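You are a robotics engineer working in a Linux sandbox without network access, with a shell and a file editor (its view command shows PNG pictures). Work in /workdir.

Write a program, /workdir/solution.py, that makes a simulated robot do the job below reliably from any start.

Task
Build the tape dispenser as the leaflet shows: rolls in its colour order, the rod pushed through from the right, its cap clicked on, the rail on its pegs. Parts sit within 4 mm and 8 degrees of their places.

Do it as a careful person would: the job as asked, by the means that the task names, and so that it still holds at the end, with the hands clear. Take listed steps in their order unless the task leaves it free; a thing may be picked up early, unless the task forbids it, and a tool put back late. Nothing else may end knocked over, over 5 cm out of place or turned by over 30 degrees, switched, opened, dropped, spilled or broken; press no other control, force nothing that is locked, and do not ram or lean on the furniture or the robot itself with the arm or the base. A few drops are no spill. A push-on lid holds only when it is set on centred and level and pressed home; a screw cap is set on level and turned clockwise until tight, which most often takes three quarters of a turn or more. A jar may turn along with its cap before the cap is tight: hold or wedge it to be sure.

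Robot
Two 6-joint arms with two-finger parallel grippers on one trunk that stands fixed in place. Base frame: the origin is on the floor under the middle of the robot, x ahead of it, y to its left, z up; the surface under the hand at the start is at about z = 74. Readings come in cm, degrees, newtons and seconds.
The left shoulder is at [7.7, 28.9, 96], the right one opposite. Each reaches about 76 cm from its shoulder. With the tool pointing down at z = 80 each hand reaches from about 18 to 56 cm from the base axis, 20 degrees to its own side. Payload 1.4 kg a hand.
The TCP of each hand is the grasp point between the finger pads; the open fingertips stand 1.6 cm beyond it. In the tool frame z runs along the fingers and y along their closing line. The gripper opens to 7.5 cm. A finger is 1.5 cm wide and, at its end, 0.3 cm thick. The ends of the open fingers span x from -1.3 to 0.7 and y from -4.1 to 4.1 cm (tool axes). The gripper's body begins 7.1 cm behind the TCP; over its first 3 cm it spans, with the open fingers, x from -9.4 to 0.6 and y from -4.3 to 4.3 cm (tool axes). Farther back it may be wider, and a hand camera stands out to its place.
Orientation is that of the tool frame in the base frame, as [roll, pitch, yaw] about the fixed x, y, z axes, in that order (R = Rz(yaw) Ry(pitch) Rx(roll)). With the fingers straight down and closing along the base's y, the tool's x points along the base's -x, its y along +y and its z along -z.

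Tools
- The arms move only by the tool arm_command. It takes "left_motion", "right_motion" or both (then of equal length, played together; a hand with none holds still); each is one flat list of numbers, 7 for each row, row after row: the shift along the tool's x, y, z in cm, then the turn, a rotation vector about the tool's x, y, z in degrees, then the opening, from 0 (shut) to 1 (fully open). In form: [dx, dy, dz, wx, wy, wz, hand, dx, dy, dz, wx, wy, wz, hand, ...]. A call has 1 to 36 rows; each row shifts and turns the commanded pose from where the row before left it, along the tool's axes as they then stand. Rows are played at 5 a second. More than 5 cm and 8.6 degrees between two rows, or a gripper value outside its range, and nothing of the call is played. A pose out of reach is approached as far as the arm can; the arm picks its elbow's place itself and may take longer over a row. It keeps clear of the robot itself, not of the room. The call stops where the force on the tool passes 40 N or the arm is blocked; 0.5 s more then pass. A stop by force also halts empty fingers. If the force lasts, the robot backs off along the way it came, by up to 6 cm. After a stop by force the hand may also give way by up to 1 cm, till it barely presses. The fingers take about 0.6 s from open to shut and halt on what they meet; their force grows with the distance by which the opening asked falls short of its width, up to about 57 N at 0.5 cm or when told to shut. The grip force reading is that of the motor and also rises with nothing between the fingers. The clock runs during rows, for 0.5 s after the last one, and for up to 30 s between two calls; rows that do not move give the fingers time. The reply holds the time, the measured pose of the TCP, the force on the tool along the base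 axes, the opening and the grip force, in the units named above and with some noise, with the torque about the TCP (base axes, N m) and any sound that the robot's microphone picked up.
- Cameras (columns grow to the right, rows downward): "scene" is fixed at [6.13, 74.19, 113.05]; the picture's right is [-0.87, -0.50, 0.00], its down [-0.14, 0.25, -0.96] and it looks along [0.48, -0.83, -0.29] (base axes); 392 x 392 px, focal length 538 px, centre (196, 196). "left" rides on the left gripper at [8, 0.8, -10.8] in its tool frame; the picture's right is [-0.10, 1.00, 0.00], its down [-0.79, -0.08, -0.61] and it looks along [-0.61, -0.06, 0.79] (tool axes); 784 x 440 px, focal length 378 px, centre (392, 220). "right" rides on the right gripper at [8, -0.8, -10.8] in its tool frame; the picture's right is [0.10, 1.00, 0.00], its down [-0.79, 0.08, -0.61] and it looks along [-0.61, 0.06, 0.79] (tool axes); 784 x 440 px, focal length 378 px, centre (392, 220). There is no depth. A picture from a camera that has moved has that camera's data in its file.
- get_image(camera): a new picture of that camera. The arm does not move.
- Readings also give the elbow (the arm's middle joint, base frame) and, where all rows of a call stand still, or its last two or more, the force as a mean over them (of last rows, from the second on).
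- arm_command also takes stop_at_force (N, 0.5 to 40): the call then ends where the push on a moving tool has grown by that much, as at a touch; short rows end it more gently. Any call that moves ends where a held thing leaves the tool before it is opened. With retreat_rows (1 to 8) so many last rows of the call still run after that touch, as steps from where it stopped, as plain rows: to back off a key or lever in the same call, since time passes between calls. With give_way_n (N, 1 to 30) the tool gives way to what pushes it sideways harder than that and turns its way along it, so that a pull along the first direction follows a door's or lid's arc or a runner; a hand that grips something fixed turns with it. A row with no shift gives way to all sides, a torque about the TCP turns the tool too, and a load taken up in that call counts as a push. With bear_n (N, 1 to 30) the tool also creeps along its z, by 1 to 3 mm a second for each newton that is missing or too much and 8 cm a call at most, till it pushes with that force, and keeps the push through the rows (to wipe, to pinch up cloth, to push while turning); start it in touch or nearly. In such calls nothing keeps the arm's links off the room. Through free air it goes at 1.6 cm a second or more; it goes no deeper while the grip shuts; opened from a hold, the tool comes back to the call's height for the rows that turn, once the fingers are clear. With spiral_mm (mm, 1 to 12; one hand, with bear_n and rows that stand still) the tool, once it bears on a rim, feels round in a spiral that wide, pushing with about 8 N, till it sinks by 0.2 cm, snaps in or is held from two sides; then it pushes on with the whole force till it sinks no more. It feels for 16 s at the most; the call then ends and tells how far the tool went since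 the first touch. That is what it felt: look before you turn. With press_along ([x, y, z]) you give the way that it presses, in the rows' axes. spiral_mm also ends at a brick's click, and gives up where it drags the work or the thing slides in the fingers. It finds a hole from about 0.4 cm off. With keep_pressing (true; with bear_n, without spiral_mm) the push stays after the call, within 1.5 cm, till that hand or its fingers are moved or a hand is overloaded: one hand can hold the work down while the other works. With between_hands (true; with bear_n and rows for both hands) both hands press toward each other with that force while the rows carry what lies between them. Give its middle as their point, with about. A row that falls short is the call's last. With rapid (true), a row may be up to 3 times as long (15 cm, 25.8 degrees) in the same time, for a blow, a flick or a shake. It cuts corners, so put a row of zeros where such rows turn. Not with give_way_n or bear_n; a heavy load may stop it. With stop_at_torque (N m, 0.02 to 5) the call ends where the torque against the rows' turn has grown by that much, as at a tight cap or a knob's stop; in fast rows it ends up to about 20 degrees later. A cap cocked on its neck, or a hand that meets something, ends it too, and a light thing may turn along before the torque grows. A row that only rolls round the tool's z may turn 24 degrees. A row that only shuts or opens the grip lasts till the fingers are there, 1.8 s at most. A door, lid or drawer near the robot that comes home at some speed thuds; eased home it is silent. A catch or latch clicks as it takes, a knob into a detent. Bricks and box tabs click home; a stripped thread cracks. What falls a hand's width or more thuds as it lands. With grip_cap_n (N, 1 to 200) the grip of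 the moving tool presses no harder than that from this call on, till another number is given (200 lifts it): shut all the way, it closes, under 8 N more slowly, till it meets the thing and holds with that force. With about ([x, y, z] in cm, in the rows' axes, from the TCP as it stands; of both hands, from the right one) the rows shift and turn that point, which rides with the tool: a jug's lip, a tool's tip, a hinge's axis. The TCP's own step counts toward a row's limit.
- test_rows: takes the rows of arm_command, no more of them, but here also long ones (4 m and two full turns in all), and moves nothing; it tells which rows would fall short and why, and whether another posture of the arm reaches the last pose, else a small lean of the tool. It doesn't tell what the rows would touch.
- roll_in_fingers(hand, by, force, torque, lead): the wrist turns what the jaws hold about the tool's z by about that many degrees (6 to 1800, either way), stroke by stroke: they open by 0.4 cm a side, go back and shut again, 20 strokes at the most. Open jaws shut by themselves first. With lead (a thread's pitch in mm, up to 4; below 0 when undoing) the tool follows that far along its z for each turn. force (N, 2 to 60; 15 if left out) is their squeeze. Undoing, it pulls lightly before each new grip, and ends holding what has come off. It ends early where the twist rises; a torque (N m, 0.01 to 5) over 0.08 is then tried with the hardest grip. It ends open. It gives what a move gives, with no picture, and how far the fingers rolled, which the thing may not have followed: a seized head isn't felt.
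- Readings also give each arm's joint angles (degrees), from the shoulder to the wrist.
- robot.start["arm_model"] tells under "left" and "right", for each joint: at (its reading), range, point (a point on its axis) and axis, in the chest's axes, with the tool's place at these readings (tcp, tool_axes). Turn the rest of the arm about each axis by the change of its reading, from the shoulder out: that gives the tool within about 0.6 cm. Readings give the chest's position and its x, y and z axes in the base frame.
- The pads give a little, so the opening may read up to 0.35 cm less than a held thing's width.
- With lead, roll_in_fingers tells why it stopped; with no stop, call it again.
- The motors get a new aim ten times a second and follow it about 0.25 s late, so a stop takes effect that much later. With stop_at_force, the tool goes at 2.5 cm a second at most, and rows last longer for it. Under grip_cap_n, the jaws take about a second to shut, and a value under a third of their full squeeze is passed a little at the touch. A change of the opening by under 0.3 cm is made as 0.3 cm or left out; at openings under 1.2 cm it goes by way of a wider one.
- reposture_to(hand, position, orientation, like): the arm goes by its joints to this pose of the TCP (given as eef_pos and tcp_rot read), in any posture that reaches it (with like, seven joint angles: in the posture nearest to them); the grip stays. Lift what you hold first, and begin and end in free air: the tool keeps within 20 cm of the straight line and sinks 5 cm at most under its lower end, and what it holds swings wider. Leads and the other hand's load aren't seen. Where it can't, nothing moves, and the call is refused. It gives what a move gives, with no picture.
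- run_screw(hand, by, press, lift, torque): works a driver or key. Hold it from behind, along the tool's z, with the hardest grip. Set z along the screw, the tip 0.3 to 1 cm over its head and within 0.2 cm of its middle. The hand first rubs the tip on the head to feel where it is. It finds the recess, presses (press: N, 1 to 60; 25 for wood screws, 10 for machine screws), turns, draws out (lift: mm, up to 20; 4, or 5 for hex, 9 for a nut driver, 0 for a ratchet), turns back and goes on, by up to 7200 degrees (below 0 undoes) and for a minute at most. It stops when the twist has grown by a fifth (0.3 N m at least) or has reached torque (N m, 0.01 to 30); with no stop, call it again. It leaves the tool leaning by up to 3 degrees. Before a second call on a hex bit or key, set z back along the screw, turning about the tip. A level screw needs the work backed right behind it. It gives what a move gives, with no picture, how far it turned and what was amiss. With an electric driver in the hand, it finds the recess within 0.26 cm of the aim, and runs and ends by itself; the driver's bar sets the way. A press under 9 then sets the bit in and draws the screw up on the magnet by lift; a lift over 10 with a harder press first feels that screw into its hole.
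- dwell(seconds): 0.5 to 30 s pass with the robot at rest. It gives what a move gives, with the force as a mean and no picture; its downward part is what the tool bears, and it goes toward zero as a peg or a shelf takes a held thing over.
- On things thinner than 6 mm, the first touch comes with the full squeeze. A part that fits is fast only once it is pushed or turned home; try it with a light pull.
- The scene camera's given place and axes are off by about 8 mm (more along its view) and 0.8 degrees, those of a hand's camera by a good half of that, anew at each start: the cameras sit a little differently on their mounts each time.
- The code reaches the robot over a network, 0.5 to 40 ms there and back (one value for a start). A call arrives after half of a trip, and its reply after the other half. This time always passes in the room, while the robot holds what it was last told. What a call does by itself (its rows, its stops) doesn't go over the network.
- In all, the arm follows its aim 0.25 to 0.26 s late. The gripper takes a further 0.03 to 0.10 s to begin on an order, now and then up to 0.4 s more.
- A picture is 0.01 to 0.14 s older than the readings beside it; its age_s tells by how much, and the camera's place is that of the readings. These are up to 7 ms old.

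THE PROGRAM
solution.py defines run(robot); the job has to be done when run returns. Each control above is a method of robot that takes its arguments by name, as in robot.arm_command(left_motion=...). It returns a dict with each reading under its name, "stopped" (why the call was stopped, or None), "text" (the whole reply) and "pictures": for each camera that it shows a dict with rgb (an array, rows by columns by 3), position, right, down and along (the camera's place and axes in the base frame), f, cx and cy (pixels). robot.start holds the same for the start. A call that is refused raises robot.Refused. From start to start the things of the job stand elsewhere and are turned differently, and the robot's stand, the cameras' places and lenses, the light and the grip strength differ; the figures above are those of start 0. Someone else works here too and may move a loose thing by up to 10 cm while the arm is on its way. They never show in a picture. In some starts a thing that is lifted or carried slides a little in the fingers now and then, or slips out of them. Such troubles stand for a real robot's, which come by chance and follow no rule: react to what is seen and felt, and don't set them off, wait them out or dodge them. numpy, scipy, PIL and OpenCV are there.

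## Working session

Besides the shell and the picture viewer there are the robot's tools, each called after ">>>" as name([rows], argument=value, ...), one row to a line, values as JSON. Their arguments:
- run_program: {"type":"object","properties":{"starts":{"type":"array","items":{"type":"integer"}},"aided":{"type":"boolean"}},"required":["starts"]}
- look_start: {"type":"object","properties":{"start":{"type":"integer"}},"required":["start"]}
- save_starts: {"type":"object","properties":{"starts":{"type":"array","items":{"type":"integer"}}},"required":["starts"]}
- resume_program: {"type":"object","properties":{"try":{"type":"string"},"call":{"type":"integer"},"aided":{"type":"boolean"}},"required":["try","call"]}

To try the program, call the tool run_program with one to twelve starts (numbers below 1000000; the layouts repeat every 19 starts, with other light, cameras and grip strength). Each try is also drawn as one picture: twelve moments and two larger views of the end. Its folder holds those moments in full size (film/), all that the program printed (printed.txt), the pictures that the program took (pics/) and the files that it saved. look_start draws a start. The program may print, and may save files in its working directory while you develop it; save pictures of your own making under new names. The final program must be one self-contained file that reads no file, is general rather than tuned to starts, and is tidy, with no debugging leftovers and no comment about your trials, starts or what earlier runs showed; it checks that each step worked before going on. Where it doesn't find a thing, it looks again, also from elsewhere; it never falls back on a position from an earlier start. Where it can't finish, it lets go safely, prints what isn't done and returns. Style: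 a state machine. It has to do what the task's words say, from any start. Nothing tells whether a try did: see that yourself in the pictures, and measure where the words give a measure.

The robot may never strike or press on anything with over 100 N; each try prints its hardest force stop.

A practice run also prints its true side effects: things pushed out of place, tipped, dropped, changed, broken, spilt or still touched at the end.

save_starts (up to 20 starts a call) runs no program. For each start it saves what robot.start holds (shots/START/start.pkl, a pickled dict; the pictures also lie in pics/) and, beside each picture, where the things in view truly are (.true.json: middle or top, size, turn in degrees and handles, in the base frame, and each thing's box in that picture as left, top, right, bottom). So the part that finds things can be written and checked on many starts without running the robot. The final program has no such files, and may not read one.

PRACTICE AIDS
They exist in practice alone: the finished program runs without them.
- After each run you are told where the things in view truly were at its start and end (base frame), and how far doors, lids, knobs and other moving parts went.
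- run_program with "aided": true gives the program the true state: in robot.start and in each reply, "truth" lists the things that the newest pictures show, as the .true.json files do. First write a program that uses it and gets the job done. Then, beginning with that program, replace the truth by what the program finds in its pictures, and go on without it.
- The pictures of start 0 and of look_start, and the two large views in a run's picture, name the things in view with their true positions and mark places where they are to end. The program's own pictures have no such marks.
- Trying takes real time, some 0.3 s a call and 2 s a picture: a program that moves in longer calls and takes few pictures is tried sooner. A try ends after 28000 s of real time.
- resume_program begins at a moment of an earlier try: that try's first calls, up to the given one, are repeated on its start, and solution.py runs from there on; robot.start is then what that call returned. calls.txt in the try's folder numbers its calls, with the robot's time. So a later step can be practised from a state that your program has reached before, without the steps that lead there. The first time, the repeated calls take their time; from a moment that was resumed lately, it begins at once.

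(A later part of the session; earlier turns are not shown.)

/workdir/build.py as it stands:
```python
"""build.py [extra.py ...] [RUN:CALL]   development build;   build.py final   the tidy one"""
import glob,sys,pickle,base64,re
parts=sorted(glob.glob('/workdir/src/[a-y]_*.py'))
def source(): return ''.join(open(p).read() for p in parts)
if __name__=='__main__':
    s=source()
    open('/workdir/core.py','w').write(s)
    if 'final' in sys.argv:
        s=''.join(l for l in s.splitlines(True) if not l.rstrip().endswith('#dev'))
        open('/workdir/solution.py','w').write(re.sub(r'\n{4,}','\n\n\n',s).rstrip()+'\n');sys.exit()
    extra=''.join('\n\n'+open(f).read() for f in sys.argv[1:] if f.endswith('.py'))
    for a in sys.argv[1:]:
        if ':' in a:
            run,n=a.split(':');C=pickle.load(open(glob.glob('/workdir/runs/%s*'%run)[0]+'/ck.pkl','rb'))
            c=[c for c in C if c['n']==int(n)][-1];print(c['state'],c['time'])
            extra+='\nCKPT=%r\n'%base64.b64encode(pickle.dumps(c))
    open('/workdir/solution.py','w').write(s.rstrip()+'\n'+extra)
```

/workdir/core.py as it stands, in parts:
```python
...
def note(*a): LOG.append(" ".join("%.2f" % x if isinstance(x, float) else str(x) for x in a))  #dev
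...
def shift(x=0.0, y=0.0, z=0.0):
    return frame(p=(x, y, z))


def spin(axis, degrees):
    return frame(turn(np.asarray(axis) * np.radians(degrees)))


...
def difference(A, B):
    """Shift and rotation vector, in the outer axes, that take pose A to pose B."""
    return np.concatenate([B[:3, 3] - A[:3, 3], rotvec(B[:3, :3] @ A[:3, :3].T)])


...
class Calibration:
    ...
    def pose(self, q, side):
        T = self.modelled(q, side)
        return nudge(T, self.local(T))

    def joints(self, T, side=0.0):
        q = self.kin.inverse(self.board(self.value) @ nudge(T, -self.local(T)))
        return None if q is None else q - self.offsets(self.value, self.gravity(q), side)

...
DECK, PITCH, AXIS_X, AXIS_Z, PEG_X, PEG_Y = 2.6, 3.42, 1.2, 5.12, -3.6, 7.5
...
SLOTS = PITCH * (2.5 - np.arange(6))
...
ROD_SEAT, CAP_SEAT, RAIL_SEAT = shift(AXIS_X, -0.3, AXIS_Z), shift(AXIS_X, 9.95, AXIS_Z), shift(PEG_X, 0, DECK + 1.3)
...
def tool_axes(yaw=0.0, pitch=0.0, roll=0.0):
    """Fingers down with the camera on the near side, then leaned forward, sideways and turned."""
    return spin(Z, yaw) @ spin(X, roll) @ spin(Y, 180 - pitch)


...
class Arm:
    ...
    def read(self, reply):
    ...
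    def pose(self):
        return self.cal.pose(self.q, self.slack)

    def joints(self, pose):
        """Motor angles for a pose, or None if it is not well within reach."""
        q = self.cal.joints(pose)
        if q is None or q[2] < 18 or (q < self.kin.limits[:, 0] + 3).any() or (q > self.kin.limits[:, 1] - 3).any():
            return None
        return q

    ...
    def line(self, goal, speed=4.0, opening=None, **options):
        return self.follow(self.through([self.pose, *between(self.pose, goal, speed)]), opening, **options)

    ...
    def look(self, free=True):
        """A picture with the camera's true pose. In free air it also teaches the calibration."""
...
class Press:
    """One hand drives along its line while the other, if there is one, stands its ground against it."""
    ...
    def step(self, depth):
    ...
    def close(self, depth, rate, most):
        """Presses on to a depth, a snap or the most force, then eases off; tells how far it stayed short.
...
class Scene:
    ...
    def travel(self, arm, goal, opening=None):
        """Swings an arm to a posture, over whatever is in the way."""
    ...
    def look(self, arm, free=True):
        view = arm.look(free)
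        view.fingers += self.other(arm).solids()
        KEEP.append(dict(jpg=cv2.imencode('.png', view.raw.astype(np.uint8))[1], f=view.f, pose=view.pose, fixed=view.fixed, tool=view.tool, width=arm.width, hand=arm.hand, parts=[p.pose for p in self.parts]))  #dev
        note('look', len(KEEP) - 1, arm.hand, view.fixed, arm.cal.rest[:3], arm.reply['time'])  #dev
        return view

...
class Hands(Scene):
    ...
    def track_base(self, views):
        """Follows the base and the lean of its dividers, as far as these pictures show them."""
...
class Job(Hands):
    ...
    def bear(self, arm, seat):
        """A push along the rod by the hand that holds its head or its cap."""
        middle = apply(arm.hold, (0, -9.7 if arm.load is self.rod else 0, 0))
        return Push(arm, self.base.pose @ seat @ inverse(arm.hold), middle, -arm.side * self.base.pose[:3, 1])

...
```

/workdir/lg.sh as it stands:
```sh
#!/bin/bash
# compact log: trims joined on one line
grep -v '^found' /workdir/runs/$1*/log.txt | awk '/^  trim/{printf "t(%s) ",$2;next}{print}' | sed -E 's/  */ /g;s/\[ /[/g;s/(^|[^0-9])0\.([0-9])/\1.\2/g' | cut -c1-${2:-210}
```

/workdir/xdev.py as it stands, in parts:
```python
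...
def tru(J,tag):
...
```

View /workdir/v/a.png

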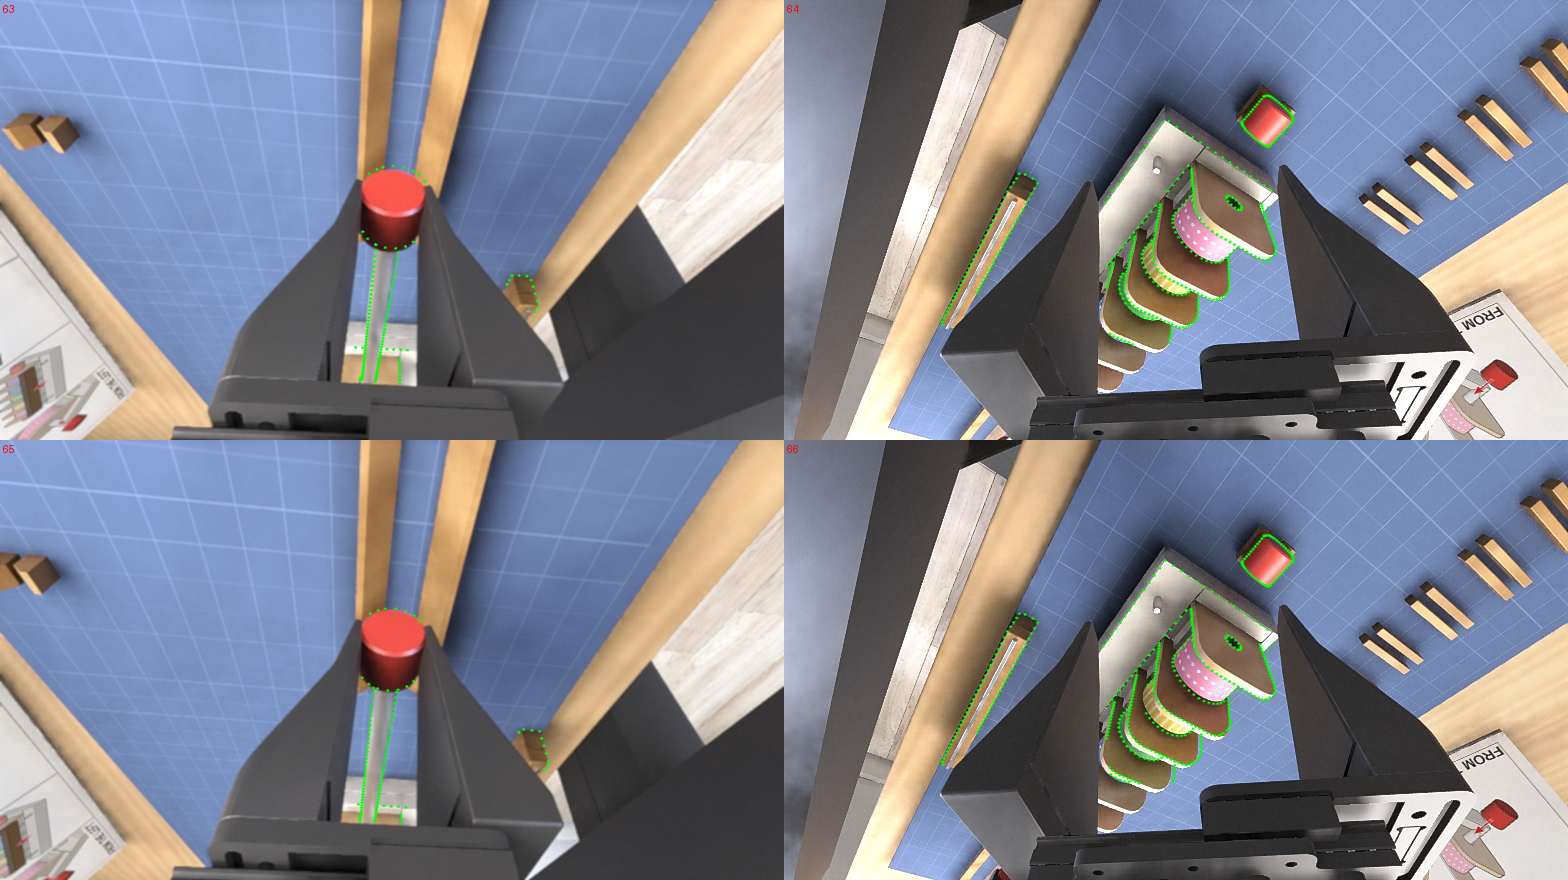

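```bash
cd /workdir && cat > x9.py <<'E'
def experiment(J,state):
    arm,brace=J.right,J.brace()
    push=J.bear(arm, shift(z=-0.05) @ ROD_SEAT @ shift(y=-9.7) @ spin(X, -0.3) @ shift(y=9.7))
    press=Press(push,brace)
    for target in (-16.3,-12.9,-9.4,-6.0,-2.6):
        short=press.close(target,1.5,14)
        d=push.depth
        for i in range(4):
            push.force=-1.0-i*0.7
            press.step(d-0.6)
            if push.depth<d-0.35: break
        tru(J,'back %.2f'%(push.depth-d))
        push.force=1.0
E
python3 build.py xdev.py x9.py 036_start0:266
```

```text
push_rod 521.8
```

>>> resume_program(try="036_start0", call=266, aided=true)

```text
start 0: the program ran to its end; ended at 641 s after 130 calls; force stops 0; side effects: tape rod is still touched; picture: runs/037_start0/film.png
truly, at the start (base frame, cm): dispenser base middle [50.5, 1.6, 76.8], turned -95.0 degrees; divider middle [48.8, 33.8, 78.5], turned -89.0 degrees; divider middle [48.9, 29.8, 78.5], turned -89.0 degrees; divider middle [48.9, 25.8, 78.5], turned -89.0 degrees; divider middle [49.0, 21.8, 78.5], turned -89.0 degrees; divider middle [49.0, 17.8, 78.5], turned -89.0 degrees; divider middle [49.0, 13.8, 78.5], turned -89.0 degrees; washi tape middle [36.0, -32.1, 77.2], turned -176.0 degrees; washi tape middle [36.1, -43.3, 77.2], turned -176.0 degrees; washi tape middle [35.9, -20.9, 77.2], turned -176.0 degrees; washi tape middle [36.0, -37.7, 77.2], turned -176.0 degrees; washi tape middle [35.9, -26.5, 77.2], turned -176.0 degrees; dispenser rod middle [54.0, -31.4, 76.2], turned -96.0 degrees; front rail middle [37.8, 2.1, 76.3], turned 106.0 degrees; end cap middle [36.0, 17.6, 76.2], turned -89.0 degrees; blue project board middle [41.2,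 -4.8, 75.1], turned -89.0 degrees
truly, at the end (base frame, cm): dispenser base middle [31.7, 0.5, 76.8], turned -90.0 degrees; divider middle [32.7, 9.0, 80.0], turned 90.0 degrees; divider middle [32.8, 5.4, 80.0], turned -90.0 degrees; divider middle [32.9, 2.2, 80.0], turned -90.0 degrees; divider middle [32.9, -1.0, 80.0], turned -90.0 degrees; divider middle [32.9, -4.3, 80.0], turned -90.0 degrees; divider middle [33.3, -8.1, 80.7], turned -89.0 degrees; washi tape middle [32.8, 7.5, 79.8], turned 0.0 degrees; washi tape middle [32.8, 3.7, 79.8], turned 0.0 degrees; washi tape middle [32.9, 0.6, 79.8], turned 0.0 degrees; dispenser rod middle [33.3, -15.7, 80.4], turned -118.0 degrees; front rail middle [29.6, 25.8, 76.3], turned 90.0 degrees; end cap middle [36.0, 17.6, 76.2], turned -90.0 degrees; blue project board middle [41.2, -4.8, 75.1], turned -89.0 degrees; tape dispenser leaflet middle [73.4, -14.1, 87.3], turned -99.0 degrees
```

```bash
cd /workdir && ./lg.sh 037_start0 150 | sed -E 's/cap\([^)]*\) rail\([^)]*\)//; s/(vice [^[]*\[[^]]*\]) \[[^]]*\]/\1/' | head -120
```

```text
look 0 left True [-.04 .01 .06] 528.00
track [-.01 -.13 -.22] .98 89 -.3/.93 3.0/.56 5.4/.78 3.0/.87 3.2/1.00 3.7/.85
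braced [.01 -.17 .01 .05 .22 -.04]
 vice .0 .0 -19.82 -.02 [.1 .01 .2 .09] [-1.4, -1.8, -2.2] 
 vice .0 .1 -19.17 -.03 [.04 0. .16 .12] [1.3, -1.4, -1.0] 
 vice .0 .1 -18.48 -.02 [-.03 .01 .21 .04] [2.8, -1.0, -1.5] 
 vice .0 .1 -18.07 -.01 [-.04 .09 -.5 .07] [3.9, -2.4, .8] 
 vice .5 .2 -17.93 -.03 [-.09 .13 -.87 -.03] [1.0, -5.5, .1] 
 vice 1.6 .2 -17.90 -.04 [-.07 .13 -.78 -.03] [-.7, -5.1, .0] 
 vice 3.0 .3 -17.89 -.04 [-.06 .13 -.69 .06] [1.0, -5.6, -.1] 
 vice 4.4 .4 -17.89 -.03 [-.09 .11 -.6 .07] [.1, -7.3, .0] 
 vice 5.8 .4 -17.89 -.04 [-.06 .11 -.5 .05] [-.9, -6.9, .3] 
TRUE 8 [31.7, .5] -90.00 (-.0 .6 .0/9) (-.0 .3 .0/4) (-.0 .0 .0/0) (-.0 -.2 .0/5) (-.1 -.3 .0/5) (-.2 .0 .0/0) rod(-.0 -18.1 .0/90) cap(3.1 7.2 -3.8/8
 vice 7.2 .5 -17.85 -.05 [-.06 .11 -.49 .08] [-2.1, -8.8, 1.2] 
 vice 8.5 .6 -17.83 -.05 [-.05 .11 -.4 .16] [-.7, -10.1, 1.4] 
 vice 9.9 .7 -17.83 -.06 [-.05 .1 -.3 .11] [-1.2, -12.2, .4] 
 vice 11.3 .8 -17.78 -.06 [-.07 .12 -.19 .1 ] [-1.0, -13.0, 1.1] 
 vice 12.6 .9 -17.65 -.07 [-.1 .09 -.18 .1 ] [-1.5, -13.9, .3] 
 vice 13.7 1.0 -17.23 -.09 [-.06 .11 -.05 .18] [.7, -13.6, .5] 
 vice 14.1 1.1 -16.77 -.06 [-.1 .04 .19 .01] [-3.6, -13.9, 1.4] 
pressed 15 steps 14.1 N short .53 False
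TRUE end [31.7, .5] -90.00 (-.0 .6 .1/10) (-.0 .3 .0/5) (-.0 .0 .0/1) (-.0 -.2 .0/4) (-.1 -.3 .0/5) (-.2 .0 .0/0) rod(-.0 -17.0 .0/90) cap(3.1 7.2 -3.
 vice 11.3 1.0 -16.76 -.04 [-.1 .03 .09 .07] [.1, -9.6, 1.0] 
 vice 8.5 .7 -16.76 -.01 [-.06 .03 -.09 .06] [-4.8, -7.7, .8] 
 vice 5.6 .4 -16.74 .03 [-.01 .02 -.1 .21] [1.2, -5.4, -.4] 
 vice 2.8 .1 -16.76 .06 [-.01 .04 -.11 .21] [1.1, -2.0, -.5] 
 vice .0 -.1 -16.87 .08 [.02 .04 -.21 -.09] [-.9, 1.9, -1.3] 
 vice -1.0 -.1 -17.49 .00 [.16 .02 .01 -.02] [-.4, 1.3, -.6] 
TRUE back -.62 [31.7, .5] -90.00 (.2 -.0 .3/2) (-.0 .1 .0/1) (-.0 .0 .0/0) (-.0 -.2 .0/4) (-.1 -.3 .0/5) (-.2 -.1 .0/0) rod(.2 -17.5 .1/89) cap(3.1 7.
 vice 1.0 -.1 -17.07 .01 [.04 .02 .14 -.11] [1.4, -3.2, -.5] 
 vice 1.3 -.1 -16.82 .00 [-.03 .07 -.09 -.38] [-1.5, -4.5, -.4] 
 vice 2.2 -.1 -16.74 -.01 [-.05 .07 -.37 -.39] [-.4, -5.7, -.6] 
 vice 3.4 -.1 -16.73 -.02 [-.06 .08 -.75 -.33] [-.6, -8.1, -.8] 
 vice 4.8 -.1 -16.73 -.01 [-.06 .07 -.67 -.25] [-1.9, -8.2, -.8] 
 vice 6.3 -.0 -16.72 -.02 [-.02 .08 -.58 -.17] [.7, -8.8, -1.5] 
 vice 7.7 .0 -16.70 -.03 [0. .06 -.49 -.08] [.2, -9.0, -.3] 
 vice 9.1 .1 -16.68 -.03 [.01 .07 -.4 .01] [-1.4, -11.8, .0] 
 vice 10.4 .1 -16.68 -.06 [-0. .09 -.3 .02] [-.5, -12.0, -.1] 
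TRUE 8 [31.7, .5] -90.00 (.2 .7 .2/10) (-.0 .3 .0/5) (-.0 .0 .0/1) (-.0 -.2 .0/4) (-.1 -.3 .0/5) (-.2 -.1 .0/0) rod(.2 -16.9 .1/90) cap(3.1 7.2 -3.8/8
 vice 11.8 .3 -16.66 -.07 [.01 .1 -.2 .12] [-2.7, -13.0, .1] 
 vice 13.2 .3 -16.54 -.06 [.04 .08 -.19 .15] [-.7, -13.3, .0] 
 vice 14.3 .4 -16.17 -.06 [-.02 .07 .23 .09] [-1.1, -13.3, .9] 
pressed 11 steps 14.3 N short 3.33 False
TRUE end [31.7, .5] -90.00 (.2 .7 .3/10) (-.0 .3 .0/6) (-.0 .1 .0/1) (-.0 -.2 .0/3) (-.1 -.3 .0/5) (-.2 -.1 .0/0) rod(.1 -16.4 .1/89) cap(3.1 7.2 -3.8
 vice 11.5 .4 -16.18 -.04 [.01 .09 .05 .09] [.2, -8.4, .0] 
 vice 8.6 .3 -16.17 .01 [.02 .07 -.05 .15] [-3.1, -6.3, -.3] 
 vice 5.7 .1 -16.13 .03 [.05 .05 .03 .27] [.3, -4.0, -.9] 
 vice 2.9 -.0 -16.24 .06 [.06 .04 .12 -0. ] [-2.1, -.5, .2] 
 vice .0 -.1 -16.31 .09 [.08 .06 -.07 -.03] [-1.4, .0, -.7] 
 vice -1.0 -.1 -16.94 -.00 [.2 .06 .05 .06] [.4, 2.7, -1.8] 
TRUE back -.63 [31.7, .5] -90.00 (.2 -.0 .4/3) (-.0 .2 .0/3) (-.0 .0 .0/0) (-.0 -.2 .0/4) (-.1 -.3 .0/5) (-.2 -.1 .0/0) rod(.3 -17.0 .2/89) cap(3.1 7.
 vice 1.0 -.1 -16.66 -.00 [.13 .05 .36 -.02] [-.6, -3.3, -.5] 
 vice 1.7 -.2 -16.27 .00 [-.04 .06 -.14 -.5 ] [.8, -3.8, -1.4] 
 vice 2.2 -.1 -16.18 -.01 [-.1 .08 -.51 -.52] [.5, -5.1, .1] 
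 vice 3.4 -.1 -16.18 -.01 [-.08 .08 -.52 -.44] [2.0, -5.8, .6] 
 vice 4.8 -.1 -16.16 -.02 [-.06 .08 -.52 -.34] [-.7, -6.4, -.4] 
 vice 6.2 -.0 -16.14 -.04 [-.02 .08 -.34 -.17] [-.1, -7.9, -.8] 
 vice 7.6 .0 -16.15 -.04 [-.01 .1 -.34 -.19] [-1.7, -10.6, .0] 
 vice 9.0 .1 -16.13 -.05 [-.01 .1 -.25 -.1 ] [-3.1, -10.3, .6] 
 vice 10.4 .2 -16.10 -.05 [.02 .08 -.16 .02] [-4.2, -12.8, 1.4] 
TRUE 8 [31.7, .5] -90.00 (.2 .7 .3/11) (-.0 .3 .0/6) (-.0 .1 .0/1) (-.0 -.2 .0/3) (-.1 -.3 .0/5) (-.2 -.1 .0/0) rod(.2 -16.4 .2/89) cap(3.1 7.2 -3.8/8
 vice 11.8 .3 -16.00 -.05 [-0. .1 -.14 -.03] [-5.1, -14.9, .9] 
 vice 12.9 .4 -15.79 -.06 [-.03 .11 -.03 -.02] [-3.1, -13.8, .7] 
 vice 13.8 .5 -15.43 -.06 [.04 .11 .09 .16] [-3.3, -14.6, .0] 
 vice 14.4 .6 -15.06 -.06 [.03 .08 .22 .07] [-3.9, -16.1, .7] 
pressed 12 steps 14.4 N short 5.73 False
TRUE end [31.7, .5] -90.00 (.2 .7 .4/12) (-.0 .4 .0/7) (-.0 .1 .0/2) (-.0 -.1 .0/2) (-.1 -.3 .0/5) (-.2 -.1 .0/0) rod(.2 -15.3 .2/89) cap(3.1 7.2 -3.8
 vice 11.5 .5 -15.07 -.04 [.04 .09 .04 .09] [-6.3, -12.1, .2] 
 vice 8.6 .4 -15.06 -.01 [.03 .08 -.06 .14] [-3.0, -7.4, -.1] 
 vice 5.8 .2 -15.07 .03 [.03 .08 -.16 .18] [-5.4, -4.5, -.1] 
 vice 2.9 .0 -15.09 .07 [.06 .06 -.08 .09] [-1.3, -1.7, -.8] 
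 vice .0 -.1 -15.16 .05 [.08 .04 -.27 -.02] [-4.1, -.7, -.8] 
 vice -1.0 -.0 -15.67 -.04 [.25 .03 -.05 .15] [2.0, 1.4, -.3] 
TRUE back -.51 [31.7, .5] -90.00 (.3 .2 .6/5) (-.0 .3 .0/5) (-.0 .1 .0/1) (-.0 -.1 .0/2) (-.1 -.3 .0/5) (-.2 -.1 .0/0) rod(.3 -15.7 .3/88) cap(3.1 7.2
 vice 1.0 -.0 -15.43 -.01 [.13 .03 .36 -.02] [1.6, -2.6, -1.0] 
 vice 1.8 -.0 -15.14 -.00 [-.04 .03 -.24 -.51] [.8, -4.9, -.8] 
 vice 2.5 -.0 -15.11 .00 [-.05 .04 -.52 -.52] [1.0, -6.9, .2] 
 vice 3.9 .0 -15.10 -.02 [-.08 .05 -.52 -.52] [-1.9, -7.9, .5] 
 vice 5.3 .0 -15.09 -.02 [-.07 .06 -.43 -.45] [.1, -7.1, -.4] 
 vice 6.7 .1 -15.08 -.03 [-.05 .08 -.35 -.36] [3.5, -8.1, .2] 
 vice 8.1 .1 -15.07 -.03 [-.04 .08 -.35 -.27] [-3.7, -10.8, .0] 
 vice 9.5 .2 -15.04 -.04 [.01 .08 -.26 -.17] [-3.6, -12.8, -.4] 
 vice 10.9 .3 -15.02 -.05 [.02 .08 -.16 -.16] [-.7, -13.5, .6] 
TRUE 8 [31.7, .5] -90.00 (.3 .7 .5/11) (-.0 .4 .0/7) (-.0 .2 .0/3) (-.0 -.1 .0/2) (-.1 -.3 .0/5) (-.2 -.1 .0/0) rod(.2 -15.3 .2/89) cap(3.1 7.2 -3.8/8
 vice 12.2 .4 -15.02 -.06 [.02 .09 -.07 -.08] [-2.1, -14.6, -.3] 
 vice 13.7 .5 -14.97 -.08 [0. .09 .04 -.05] [-2.2, -15.3, .7] 
 vice 14.9 .6 -14.91 -.07 [.02 .1 .04 -.02] [-2.0, -18.5, 1.1] 
pressed 11 steps 14.9 N short 8.98 False
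TRUE end [31.7, .5] -90.00 (.3 .8 .5/12) (-.0 .5 .1/9) (-.0 .2 .0/4) (-.0 -.0 .0/0) (-.1 -.2 .0/4) (-.2 -.1 .0/0) rod(.2 -15.2 .2/89) cap(3.1 7.2 -3.8
 vice 12.0 .6 -14.94 -.04 [.04 .12 -.15 .22] [-2.8, -9.4, .6] 
 vice 9.0 .4 -14.92 .00 [.1 .12 -.25 .33] [-1.8, -6.2, 1.2] 
 vice 6.0 .2 -14.94 .04 [.15 .1 -.17 .45] [-.2, -3.4, -1.3] 
 vice 3.0 .0 -15.02 .07 [.18 .08 -.17 .25] [-.6, -1.8, .3] 
 vice .0 -.2 -15.09 .11 [.2 .06 -.17 -.05] [.4, .5, -.1] 
 vice -1.0 -.1 -15.69 -.02 [.22 .01 .25 -.32] [3.5, 3.2, -.5] 
TRUE back -.60 [31.7, .5] -90.00 (.4 .1 .7/5) (-.0 .3 .0/5) (-.0 .1 .0/2) (-.0 -.0 .0/0) (-.1 -.2 .0/4) (-.2 -.1 .0/0) rod(.3 -15.8 .3/88) cap(3.1 7.2
 vice 1.0 -.1 -15.36 -.00 [.03 -.04 .48 -.3 ] [3.0, -3.2, -1.3] 
 vice 1.6 -.1 -15.12 -.02 [-.04 -.02 -.24 -.51] [.8, -4.8, -1.0] 
 vice 2.4 -.1 -15.06 -.01 [-.05 .02 -.43 -.34] [.4, -5.3, -2.0] 
 vice 3.7 -.1 -15.03 -.01 [-.04 .04 -.43 -.34] [-1.4, -6.7, -1.1] 
 vice 5.1 -.0 -15.02 -.02 [-.03 .06 -.43 -.24] [.4, -8.2, -.8] 
 vice 6.5 -.0 -15.01 -.02 [-.04 .06 -.34 -.23] [-1.6, -8.9, -.6] 
 vice 7.9 .1 -15.01 -.05 [-.03 .07 -.25 -.23] [-.9, -10.3, -1.1] 
 vice 9.3 .2 -14.97 -.06 [.01 .07 -.16 -.13] [-.1, -9.8, -.5] 
 vice 10.6 .3 -14.95 -.06 [.01 .07 -.16 -.03] [-1.9, -13.8, -.7] 
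TRUE 8 [31.7, .5] -90.00 (.2 .7 .5/11) (-.0 .4 .0/8) (-.0 .2 .0/4) (-.0 -.0 .0/0) (-.1 -.2 .0/4) (-.2 -.1 .0/0) rod(.2 -15.2 .2/89) cap(3.1 7.2 -3.8/8
 vice 12.0 .4 -14.94 -.06 [-.01 .06 -.06 -.12] [-2.1, -15.6, -.5] 
 vice 13.4 .5 -14.93 -.07 [-.03 .08 -.06 -.01] [-2.0, -18.4, -1.3] 
 vice 14.8 .6 -14.91 -.06 [-.01 .12 .05 -.1 ] [-.9, -18.8, -1.2] 
pressed 11 steps 14.8 N short 12.37 False
TRUE end [31.7, .5] -90.00 (.2 .7 .5/12) (-.0 .5 .1/9) (-.0 .2 .0/5) (-.0 -.0 .0/0) (-.1 -.2 .0/4) (-.2 -.1 .0/0) rod(.2 -15.2 .2/89) cap(3.1 7.2 -3.8
 vice 11.8 .5 -14.93 -.03 [.01 .1 -.14 .01] [-1.1, -9.5, .5] 
 vice 8.9 .3 -14.89 .01 [.05 .11 -.15 .2 ] [-1.0, -7.9, .7] 
 vice 5.9 .2 -14.91 .04 [.13 .11 -.16 .35] [1.4, -2.6, -.9] 
 vice 3.0 .0 -14.95 .07 [.16 .07 -.26 .34] [-4.8, -2.2, -1.2] 
 vice .0 -.1 -15.10 .08 [.2 .07 -.18 .05] [-3.1, .9, -.3] 
 vice -1.0 -.2 -15.78 .03 [.31 .02 .24 -.16] [1.5, 3.2, -1.0] 
TRUE back -.68 [31.7, .5] -90.00 (.4 -.0 .7/6) (-.0 .3 .0/5) (-.0 .2 .0/3) (-.0 -.0 .0/0) (-.1 -.2 .0/4) (-.2 -.1 .0/0) rod(.4 -15.9 .4/88) cap(3.1 7.
== end call 396 t 640.80
```

```bash
cd /workdir && cat > x9.py <<'E'
def comb(J,middle):
    arm=J.left
    tool=shift(AXIS_X, SLOTS[middle]+0.09, 7.75) @ tool_axes(0, 15) @ shift(z=-1.6)
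    if arm.pose[2,3]<J.base.pose[2,3]+10.5 and abs(arm.width-6.45)<0.3:
        arm.line(shift(*1.2*J.base.pose[:3,1])@arm.pose);arm.line(shift(z=2.5)@arm.pose)
    J.travel(arm,arm.joints(J.base.pose@shift(0,1.3,2.5)@tool),6.45)
    J.track_base([J.look(arm)])
    arm.line(J.base.pose@shift(0,1.3,0)@tool)
    arm.line(J.base.pose@tool,2)
    note('comb',arm.width,difference(J.base.pose @ tool, arm.pose) * [1, 1, 1, 57, 57, 57])
    tru(J,'comb')
def experiment(J,state):
    arm=J.right
    comb(J,2)
    J.look(J.left,False)
    push=J.bear(arm, shift(z=-0.05) @ ROD_SEAT @ shift(y=-9.7) @ spin(X, -0.3) @ shift(y=9.7))
    press=Press(push)
    for target in (-16.3,-12.9,-9.4,-6.0,-2.8):
        short=press.close(target,1.0,5)
        if short>0.3: break
    J.look(J.left,False)
E
python3 build.py xdev.py x9.py 036_start0:266
```

```text
push_rod 521.8
```

>>> resume_program(try="036_start0", call=266, aided=true)

```text
start 0: the program ran to its end; ended at 543 s after 24 calls; force stops 0; side effects: tape rod is still touched; tape divider is still touched; picture: runs/038_start0/film.png
truly, at the start (base frame, cm): dispenser base middle [50.5, 1.6, 76.8], turned -95.0 degrees; divider middle [48.8, 33.8, 78.5], turned -89.0 degrees; divider middle [48.9, 29.8, 78.5], turned -89.0 degrees; divider middle [48.9, 25.8, 78.5], turned -89.0 degrees; divider middle [49.0, 21.8, 78.5], turned -89.0 degrees; divider middle [49.0, 17.8, 78.5], turned -89.0 degrees; divider middle [49.0, 13.8, 78.5], turned -89.0 degrees; washi tape middle [36.0, -32.1, 77.2], turned -176.0 degrees; washi tape middle [36.1, -43.3, 77.2], turned -176.0 degrees; washi tape middle [35.9, -20.9, 77.2], turned -176.0 degrees; washi tape middle [36.0, -37.7, 77.2], turned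 -176.0 degrees; washi tape middle [35.9, -26.5, 77.2], turned -176.0 degrees; dispenser rod middle [54.0, -31.4, 76.2], turned -96.0 degrees; front rail middle [37.8, 2.1, 76.3], turned 106.0 degrees; end cap middle [36.0, 17.6, 76.2], turned -89.0 degrees; blue project board middle [41.2, -4.8, 75.1], turned -89.0 degrees
truly, at the end (base frame, cm): dispenser base middle [31.7, 0.5, 76.8], turned -90.0 degrees; divider middle [32.7, 9.1, 80.0], turned 90.0 degrees; divider middle [32.8, 5.3, 80.0], turned -90.0 degrees; divider middle [32.9, 2.0, 80.0], turned -90.0 degrees; divider middle [32.9, -1.2, 80.0], turned -89.0 degrees; divider middle [32.9, -4.4, 80.0], turned -90.0 degrees; divider middle [32.9, -7.6, 80.1], turned -90.0 degrees; washi tape middle [32.8, 7.6, 79.8], turned 0.0 degrees; washi tape middle [32.8, 3.7, 79.8], turned 1.0 degrees; washi tape middle [32.9, 0.3, 79.8], turned 0.0 degrees; washi tape middle [32.9, -2.8, 79.8], turned 0.0 degrees; washi tape middle [32.9, -5.9, 79.8], turned -12.0 degrees; dispenser rod middle [33.1, -18.0, 80.1], turned -158.0 degrees; front rail middle [29.6, 25.8, 76.3], turned 90.0 degrees; end cap middle [36.0, 17.6, 76.2], turned -90.0 degrees; blue project board middle [41.2, -4.8, 75.1], turned -89.0 degrees
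```

```bash
cd /workdir && ./lg.sh 038_start0 180 | sed -E 's/cap\([^)]*\) rail\([^)]*\)//' | head -40; python3 kv.py 038_start0 2 1 0 1 2
```

```text
look 0 left True [.02 .06 -.03] 525.50
track [-.01 .01 -.05] 1.00 52 -.9/.89 5.1/.92 5.2/.95 5.2/.84 5.5/.99 5.3/.82
comb 6.49 [-.21 .07 -.07 .11 .31 .2 ]
TRUE comb [31.7, .5] -90.00 (-.0 -.2 .0/5) (-.0 -.3 .0/5) (-.0 -.3 .0/5) (-.0 -.3 .0/5) (-.1 -.3 .0/5) (-.2 .0 .0/1) rod(.2 -20.6 .1/89)  
look 1 left True [.02 .06 -.06] 528.80
 vice .0 .0 -19.96 .00 [-.02 .03 .2 -.04] [-.1, -.7, -1.4] 
 vice .0 .0 -19.24 .00 [-.13 .03 .16 -.01] [.2, .1, -.2] 
 vice .0 .0 -18.54 .00 [.11 .04 -.05 -.04] [.6, -1.4, -.4] 
 vice .0 .0 -18.25 .00 [0. .03 -.4 -.22] [1.6, -2.7, -.6] 
 vice .5 .0 -18.16 .00 [-.02 .04 -.68 -.23] [.6, -2.7, -.9] 
 vice 1.3 .0 -18.14 .00 [-.04 .05 -.68 -.31] [.9, -4.2, -.4] 
 vice 2.3 .0 -18.12 .00 [-.03 .05 -.59 -.22] [-1.3, -5.6, -.7] 
 vice 3.2 .0 -18.11 .00 [-.02 .06 -.5 -.22] [-2.1, -5.0, -1.1] 
 vice 4.2 .0 -18.11 .00 [-.03 .06 -.41 -.14] [-.3, -4.4, -.7] 
TRUE 8 [31.7, .5] -90.00 (.1 .5 .0/7) (-.0 .2 .0/3) (-.0 -.1 .0/2) (-.0 -.2 .0/5) (-.1 -.3 .0/5) (-.2 .0 .0/0) rod(.2 -18.2 .0/90)  rolls 
 vice 5.1 .0 -18.02 .00 [-.03 .07 -.41 -.02] [-.9, -5.0, -.7] 
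pressed 9 steps 5.1 N short 1.72 False
TRUE end [31.7, .5] -90.00 (.1 .6 .0/8) (-.0 .2 .0/3) (-.0 .0 .0/1) (-.0 -.2 .0/4) (-.1 -.3 .0/5) (-.2 .0 .0/0) rod(.2 -18.1 .0/90)  rolls
 vice 2.6 .0 -18.11 .00 [.06 .07 -.24 .3 ] [-2.2, .1, -1.6] 
 vice .0 .0 -18.20 .00 [.12 .07 -.06 .29] [1.5, 2.9, -1.2] 
look 2 left True [-.01 .41 -.04] 528.80
== end call 290 t 542.50
```

View /workdir/v/a.png

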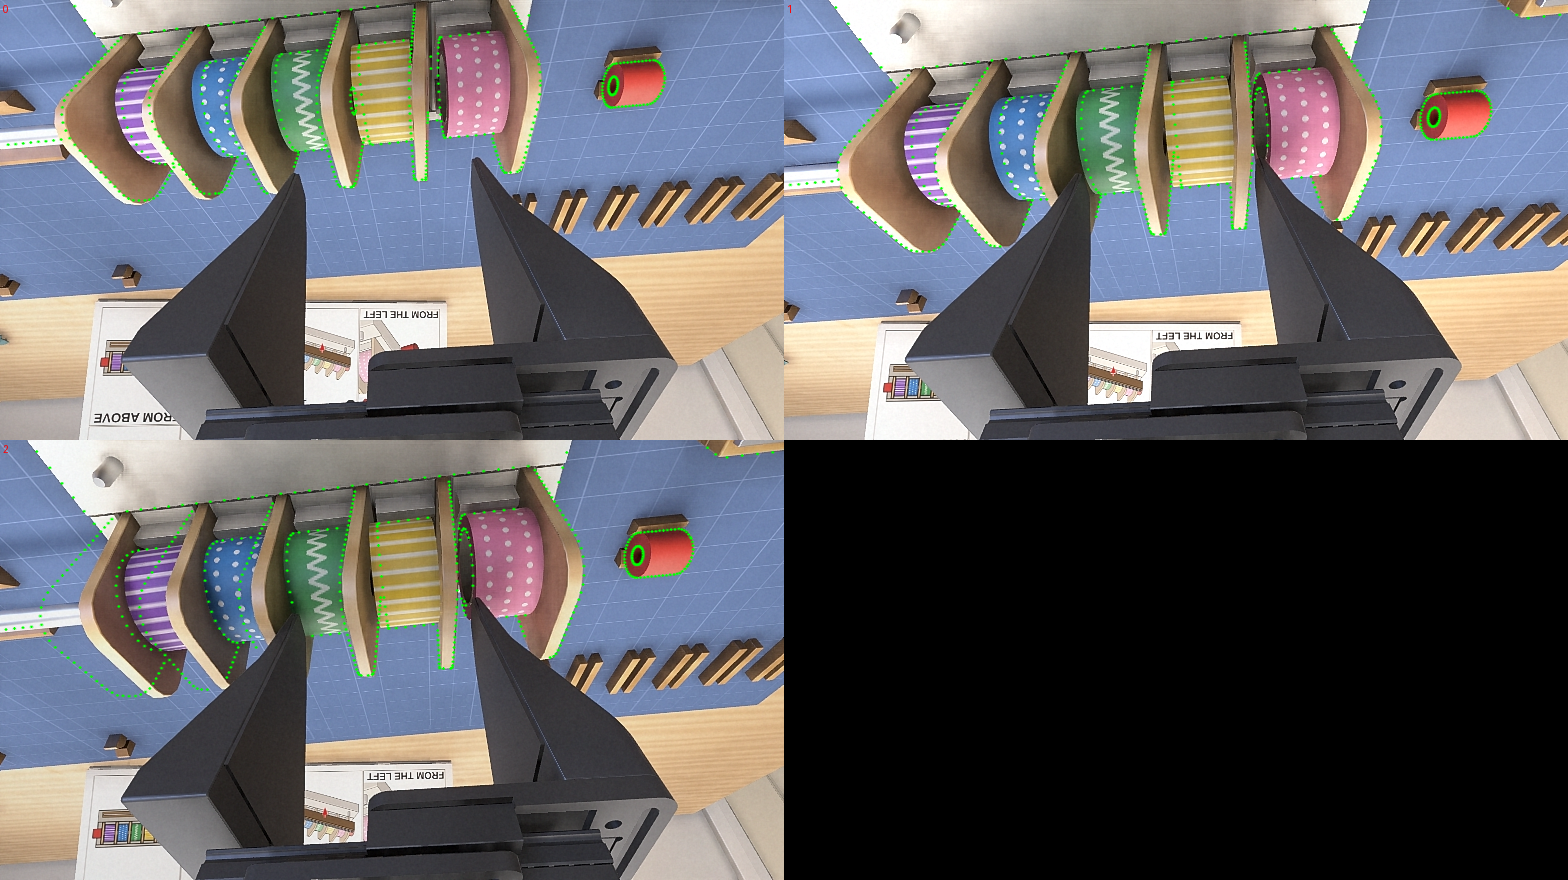

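```bash
cd /workdir && for r in 036_start0 036_start7 035_start11; do echo $r; ./lg.sh $r 400 | sed -n '/^braced/,/^pressed/p' | awk '/^pressed/{print;exit} /vice/{printf "%s@%s ",$2,$4} /^TRUE/{sub(/cap.*rolls/,"rolls");print "\n"$0}'; done; cat runs/038_start0/calls.txt | tail -3 | cut -c1-200; ls runs/038_start0 shots/0/pics; cat shots/0/pics/*right*.true.json | head -c 1500
```

```text
036_start0
.0@-19.84 .0@-19.18 .0@-18.47 .0@-18.06 .3@-17.96 1.1@-17.92 2.0@-17.91 3.0@-17.87 3.9@-17.86 
TRUE 8 [31.7, .5] -90.00 (-.0 .6 .0/9) (-.0 .2 .0/4) (-.0 .0 .0/0) (-.0 -.2 .0/5) (-.1 -.3 .0/5) (-.2 .0 .0/0) rod(.1 -18.1 .0/90) rolls .4 .0 -.2 -.2 .2
4.8@-17.86 5.8@-17.85 6.8@-17.84 7.7@-17.85 8.7@-17.84 9.6@-17.83 10.6@-17.75 11.4@-17.64 12.2@-17.50 
TRUE 17 [31.7, .5] -90.00 (-.0 .6 .1/10) (-.0 .3 .0/5) (-.0 .0 .0/1) (-.0 -.2 .0/4) (-.1 -.3 .0/5) (-.2 .0 .0/0) rod(-.0 -17.7 .1/90) rolls .5 .1 -.2 -.2 .2
12.9@-17.23 13.5@-16.78 13.7@-16.34 13.9@-15.75 14.0@-15.09 13.9@-14.56 14.0@-13.74 13.6@-12.98 13.3@-11.88 
TRUE 26 [31.7, .4] -90.00 (.1 .7 .3/10) (-.0 .4 .2/7) (-.0 .3 .0/5) (-.0 .1 .0/0) (-.1 -.2 .0/4) (-.1 .0 .0/0) rod(-.0 -12.0 .1/89) rolls .5 .3 .2 -.1 .3
12.5@-11.03 12.1@-10.25 11.9@-9.65 11.9@-9.27 12.2@-8.86 12.5@-8.41 12.8@-8.32 13.6@-8.20 14.4@-8.20 
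TRUE 35 [31.7, .3] -90.00 (.1 .7 .3/10) (.1 .4 .3/7) (.1 .3 .3/5) (-.0 .5 .0/9) (-.1 .3 .0/5) (-.1 .0 .0/0) rod(-.0 -8.4 .2/89) rolls .5 .4 .3 .4 .2
15.4@-8.19 16.3@-8.16 17.2@-8.15 18.2@-8.15 19.1@-8.14 20.1@-8.10 pressed 41 steps 20.1 N short 5.73 False
036_start7
.0@-20.00 .0@-19.32 .0@-18.49 .0@-18.16 .5@-18.10 1.3@-18.10 2.3@-18.10 3.3@-18.11 4.3@-18.12 
TRUE 8 [31.2, .6] -90.00 (-.0 .6 .0/9) (-.0 .3 .0/4) (.1 .0 .0/0) (-.0 -.2 .0/5) (.1 -.2 .0/5) (-.0 .2 .0/5) rod(-.1 -18.2 -.1/90) rolls .5 .1 -.2 -.2 .3
5.2@-18.12 6.2@-18.12 7.1@-18.09 8.1@-18.08 9.0@-18.03 9.9@-17.88 10.6@-17.46 10.9@-17.08 11.3@-16.57 
TRUE 17 [31.2, .6] -90.00 (-.0 .6 .1/9) (-.0 .3 .0/5) (.1 .1 .0/1) (-.0 -.2 .0/4) (.1 -.2 .0/5) (.1 .2 .0/5) rod(-.1 -16.6 .0/90) rolls .5 .1 -.1 -.2 .3
11.4@-15.95 11.3@-15.17 11.0@-14.30 10.6@-13.42 10.2@-12.46 9.6@-11.55 9.1@-10.87 9.0@-10.12 8.7@-9.46 
TRUE 26 [31.2, .5] -90.00 (-.0 .7 .3/10) (.1 .4 .2/6) (.2 .3 .2/6) (-.0 .1 .0/0) (.1 .1 .0/0) (.1 .2 .0/5) rod(-.0 -9.5 .1/89) rolls .5 .3 .2 -.0 .3
8.6@-8.99 8.8@-8.56 9.1@-8.38 9.8@-8.27 10.6@-8.25 11.5@-8.25 12.5@-8.24 13.5@-8.21 14.4@-8.19 
TRUE 35 [31.2, .5] -90.00 (-.0 .7 .3/10) (.1 .4 .3/6) (.3 .3 .3/7) (-.0 .5 .1/9) (.1 .3 .0/5) (.1 .2 .0/5) rod(-.0 -8.3 .2/89) rolls .5 .3 .3 .5 .3
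15.3@-8.20 16.3@-8.20 17.3@-8.20 18.2@-8.19 19.2@-8.16 20.1@-8.15 pressed 41 steps 20.1 N short 6.96 False
035_start11
.0@-20.10 .0@-19.46 .0@-18.80 .0@-18.26 .1@-18.09 .8@-18.03 
TRUE 5 [32.6, 3.0] -90.00 (-.0 .5 .0/8) (-.0 .2 .0/3) (-.1 .0 .0/1) (-.1 -.2 .0/5) (-.1 -.2 .0/5) (-.0 .2 .0/5) rod(-.1 -18.2 .0/90)
1.7@-17.99 2.6@-17.99 3.6@-17.99 4.5@-17.99 5.5@-17.96 6.4@-17.85 
TRUE 11 [32.6, 3.0] -90.00 (-.0 .6 .0/9) (-.0 .3 .0/4) (-.1 .0 .0/0) (-.1 -.2 .0/5) (-.1 -.2 .0/5) (-.0 .2 .0/5) rod(-.0 -17.9 .0/90)
7.2@-17.48 7.5@-17.13 8.0@-16.59 8.0@-16.03 8.1@-15.39 8.0@-14.55 
TRUE 17 [32.6, 3.0] -90.00 (-.0 .6 .1/9) (-.1 .3 .0/5) (-.1 .0 .0/1) (-.1 -.2 .0/4) (-.1 -.2 .0/5) (-.0 .2 .0/5) rod(-.1 -14.6 .1/90)
7.6@-13.78 7.4@-13.00 7.1@-12.13 6.6@-11.31 6.3@-10.36 5.7@-9.71 
TRUE 23 [32.6, 3.0] -90.00 (-.0 .6 .2/9) (-.0 .3 .0/5) (-.1 .1 .0/1) (-.1 -.2 .0/3) (-.1 -.2 .0/5) (-.0 .2 .0/5) rod(-.0 -9.9 .1/90)
5.6@-9.20 5.8@-8.73 6.0@-7.99 5.8@-7.33 5.7@-7.00 6.1@-6.51 
TRUE 29 [32.6, 3.0] -90.00 (-.0 .7 .3/10) (-.0 .3 .1/5) (-.1 .2 .1/3) (-.1 .1 .1/3) (-.1 .1 .0/0) (-.0 .2 .0/5) rod(-.1 -6.7 .2/90)
6.3@-5.88 6.2@-5.25 6.2@-4.86 6.5@-4.43 6.8@-4.19 7.4@-3.85 
TRUE 35 [32.6, 3.0] -90.00 (.1 .7 .3/10) (.1 .3 .1/6) (-.1 .2 .1/4) (-.1 .2 .1/3) (-.0 .3 .1/5) (-.0 .2 .0/5) rod(-.0 -4.1 .1/90)
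7.8@-3.26 7.8@-2.30 7.2@-1.46 6.8@-1.35 7.7@-1.33 8.6@-1.33 
TRUE 41 [32.6, 3.0] -90.00 (-.1 .4 .1/5) (-.0 .3 .1/5) (-.2 .3 .2/5) (-.2 .2 .2/5) (.1 .6 .5/11) (-.0 .3 .0/8) rod(-.1 -1.6 .2/89)
9.6@-1.24 10.4@-1.23 11.3@-1.19 pressed 44 steps 11.3 N short -.02 False
288 541.4 s arm_command
289 542.5 s arm_command
290 542.5 s get_image
runs/038_start0:
calls.txt
ck.pkl
film
film.png
keep.pkl
log.txt
pics
printed.txt
solution.py
trace.pkl

shots/0/pics:
000_left.json
000_left.png
000_left.true.json
000_right.json
000_right.png
000_right.true.json
000_scene.json
000_scene.png
000_scene.true.json
{"time_s": 0.0, "things": [{"name": "dispenser base", "centre": [50.5, 1.6, 76.8], "size": [20.0, 9.6, 4.1], "yaw": -95.0, "tilt": 0, "foot_top_z": [74.8, 78.9], "box": [429, 179, 611, 264]}, {"name": "divider", "centre": [48.8, 33.8, 78.5], "size": [0.5, 5.6, 7.4], "yaw": -89.0, "tilt": 0, "foot_top_z": [74.8, 82.2], "box": [747, 207, 784, 275]}, {"name": "divider", "centre": [48.9, 29.8, 78.5], "size": [0.5, 5.6, 7.4], "yaw": -89.0, "tilt": 0, "foot_top_z": [74.8, 82.2], "box": [714, 205, 782, 273]}, {"name": "divider", "centre": [48.9, 25.8, 78.5], "size": [0.5, 5.6, 7.4], "yaw": -89.0, "tilt": 0, "foot_top_z": [74.8, 82.2], "box": [700, 204, 748, 272]}, {"name": "divider", "centre": [49.0, 21.8, 78.5], "size": [0.5, 5.6, 7.4], "yaw": -89.0, "tilt": 0, "foot_top_z": [74.8, 82.2], "box": [669, 202, 715, 271]}, {"name": "divider", "centre": [49.0, 17.8, 78.5], "size": [0.5, 5.6, 7.4], "yaw": -89.0, "tilt": 0, "foot_top_z": [74.8, 82.2], "box": [638, 201, 681, 269]}, {"name": "divider", "centre": [49.0, 13.8, 78.5], "size": [0.5, 5.6, 7.4], "yaw": -89.0, "tilt": 0, "foot_top_z": [74.8, 82.2], "box": [599, 199, 646, 268]}, {"name": "washi tape", "centre": [36.0, -32.1, 77.2], "size": [4.4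, 4.4, 2.5], "yaw": -176.0, "tilt": 90, "foot_top_z": [75.0, 79.4], "box": [191, 74, 237, 124]}, {"name": "washi tape", "centre": [36.1, -43.3, 77.2], "size": [4.4, 4.4, 2.5], "yaw": -176.0, "tilt": 90, "foot_top_z": [75.0, 79.4], "box": [59, 66, 122, 117]}, {"name": "washi tape", "centre": [3
```

```bash
cd /workdir && python3 - <<'E'
s=open('x9.py').read()
s=s.replace("comb(J,2)","comb(J,4)").replace("(-16.3,-12.9,-9.4,-6.0,-2.8)","(-17.5,-16.3,-14)").replace("1.0,5)","1.0,7)")
open('x9.py','w').write(s)
E
python3 build.py xdev.py x9.py 036_start0:266
```

```text
push_rod 521.8
```

>>> resume_program(try="036_start0", call=266, aided=true)

```text
start 0: the program ran to its end; ended at 546 s after 27 calls; force stops 0; side effects: tape rod is still touched; tape divider is still touched; picture: runs/039_start0/film.png
truly, at the start (base frame, cm): dispenser base middle [50.5, 1.6, 76.8], turned -95.0 degrees; divider middle [48.8, 33.8, 78.5], turned -89.0 degrees; divider middle [48.9, 29.8, 78.5], turned -89.0 degrees; divider middle [48.9, 25.8, 78.5], turned -89.0 degrees; divider middle [49.0, 21.8, 78.5], turned -89.0 degrees; divider middle [49.0, 17.8, 78.5], turned -89.0 degrees; divider middle [49.0, 13.8, 78.5], turned -89.0 degrees; washi tape middle [36.0, -32.1, 77.2], turned -176.0 degrees; washi tape middle [36.1, -43.3, 77.2], turned -176.0 degrees; washi tape middle [35.9, -20.9, 77.2], turned -176.0 degrees; washi tape middle [36.0, -37.7, 77.2], turned -176.0 degrees; washi tape middle [35.9, -26.5, 77.2], turned -176.0 degrees; dispenser rod middle [54.0, -31.4, 76.2], turned -96.0 degrees; front rail middle [37.8, 2.1, 76.3], turned 106.0 degrees; end cap middle [36.0, 17.6, 76.2], turned -89.0 degrees; blue project board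 middle [41.2, -4.8, 75.1], turned -89.0 degrees
truly, at the end (base frame, cm): dispenser base middle [31.7, 0.5, 76.8], turned -90.0 degrees; divider middle [32.7, 9.1, 80.0], turned 90.0 degrees; divider middle [32.8, 5.3, 80.0], turned -90.0 degrees; divider middle [32.9, 1.9, 80.0], turned -90.0 degrees; divider middle [32.9, -1.4, 80.0], turned -90.0 degrees; divider middle [32.9, -4.7, 80.0], turned -90.0 degrees; divider middle [33.0, -7.9, 80.0], turned -90.0 degrees; washi tape middle [32.8, 7.6, 79.8], turned 0.0 degrees; washi tape middle [32.8, 3.7, 79.8], turned 0.0 degrees; washi tape middle [32.9, 0.3, 79.8], turned 0.0 degrees; washi tape middle [32.9, -3.1, 79.8], turned 0.0 degrees; washi tape middle [32.9, -6.3, 79.8], turned 0.0 degrees; dispenser rod middle [33.1, -18.4, 80.0], turned 150.0 degrees; front rail middle [29.6, 25.8, 76.3], turned 90.0 degrees; end cap middle [36.0, 17.6, 76.2], turned -90.0 degrees; blue project board middle [41.2, -4.8, 75.1], turned -89.0 degrees
```

```bash
cd /workdir && ./lg.sh 039_start0 220 | sed -E 's/cap\([^)]*\) rail\([^)]*\)//' | head -40
```

```text
look 0 left True [.01 .04 -.03] 525.50
track [.08 .01 .09] .96 23 -1.0/.96 5.1/1.00 5.2/.62 5.2/.74 5.3/.86 5.2/.87
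comb 6.49 [-.23 .06 .04 .3 .43 -.41]
TRUE comb [31.7, .5] -90.00 (-.0 -.2 .0/5) (-.0 -.3 .0/5) (-.0 -.3 .0/5) (-.0 -.3 .0/5) (-.1 -.3 .0/5) (-.2 .0 .0/1) rod(.2 -20.6 .1/89)  rolls -.3 -.3 -.3 -.3 .2
look 1 left True [.03 .06 -.06] 528.80
 vice .0 .0 -19.99 .00 [-.09 .04 .02 -.2 ] [-1.2, -1.3, -1.6] 
 vice .0 .0 -19.35 .00 [.03 .03 .04 .44] [.7, .0, -.2] 
 vice .0 .0 -18.86 .00 [-.01 .06 -.37 -.04] [.3, -2.7, -.2] 
 vice .2 .0 -18.72 .00 [-.08 .05 -.54 -.13] [-1.6, -4.3, -.1] 
 vice .9 .0 -18.65 .00 [-.11 .06 -.63 -.22] [-1.2, -3.3, -1.4] 
 vice 1.8 .0 -18.64 .00 [-.11 .05 -.63 -.22] [-.7, -4.5, -.3] 
 vice 2.8 .0 -18.64 .00 [-.1 .08 -.54 -.13] [.6, -5.2, -.9] 
 vice 3.7 .0 -18.63 .00 [-.1 .08 -.54 -.14] [-2.3, -5.5, .5] 
 vice 4.7 .0 -18.54 .00 [-.09 .05 -.44 -.13] [-2.1, -7.0, -.8] 
TRUE 8 [31.7, .5] -90.00 (-.0 .1 .0/1) (-.0 -.2 .0/4) (-.0 -.3 .0/5) (-.0 -.3 .0/5) (-.1 -.3 .0/5) (-.2 .0 .0/0) rod(.1 -18.6 .0/90)  rolls -.2 -.2 -.2 -.3 .2
 vice 5.5 .0 -18.51 .00 [-.03 .06 -.36 .11] [-3.4, -6.2, -.6] 
 vice 6.4 .0 -18.49 .00 [-.04 .05 -.36 .12] [-1.4, -9.5, -.9] 
 vice 7.3 .0 -18.43 .00 [-.02 .06 -.25 .15] [-.9, -9.3, .0] 
pressed 11 steps 7.3 N short .93 False
TRUE end [31.7, .5] -90.00 (-.0 .2 .0/1) (-.0 -.1 .0/3) (-.0 -.2 .0/5) (-.0 -.3 .0/5) (-.1 -.3 .0/5) (-.2 .0 .0/0) rod(.1 -18.5 .0/90)  rolls .0 -.2 -.2 -.2 .3
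 vice 4.9 .0 -18.41 .00 [.03 .07 -.08 .38] [1.9, -1.9, -1.7] 
 vice 2.4 .0 -18.41 .00 [.02 .08 .01 .38] [-3.0, -.9, -1.2] 
 vice .0 .0 -18.57 .00 [0. .06 -.07 -.01] [-1.6, .3, -1.4] 
look 2 left False [.03 .06 -.06] 528.80
== end call 293 t 545.90
```

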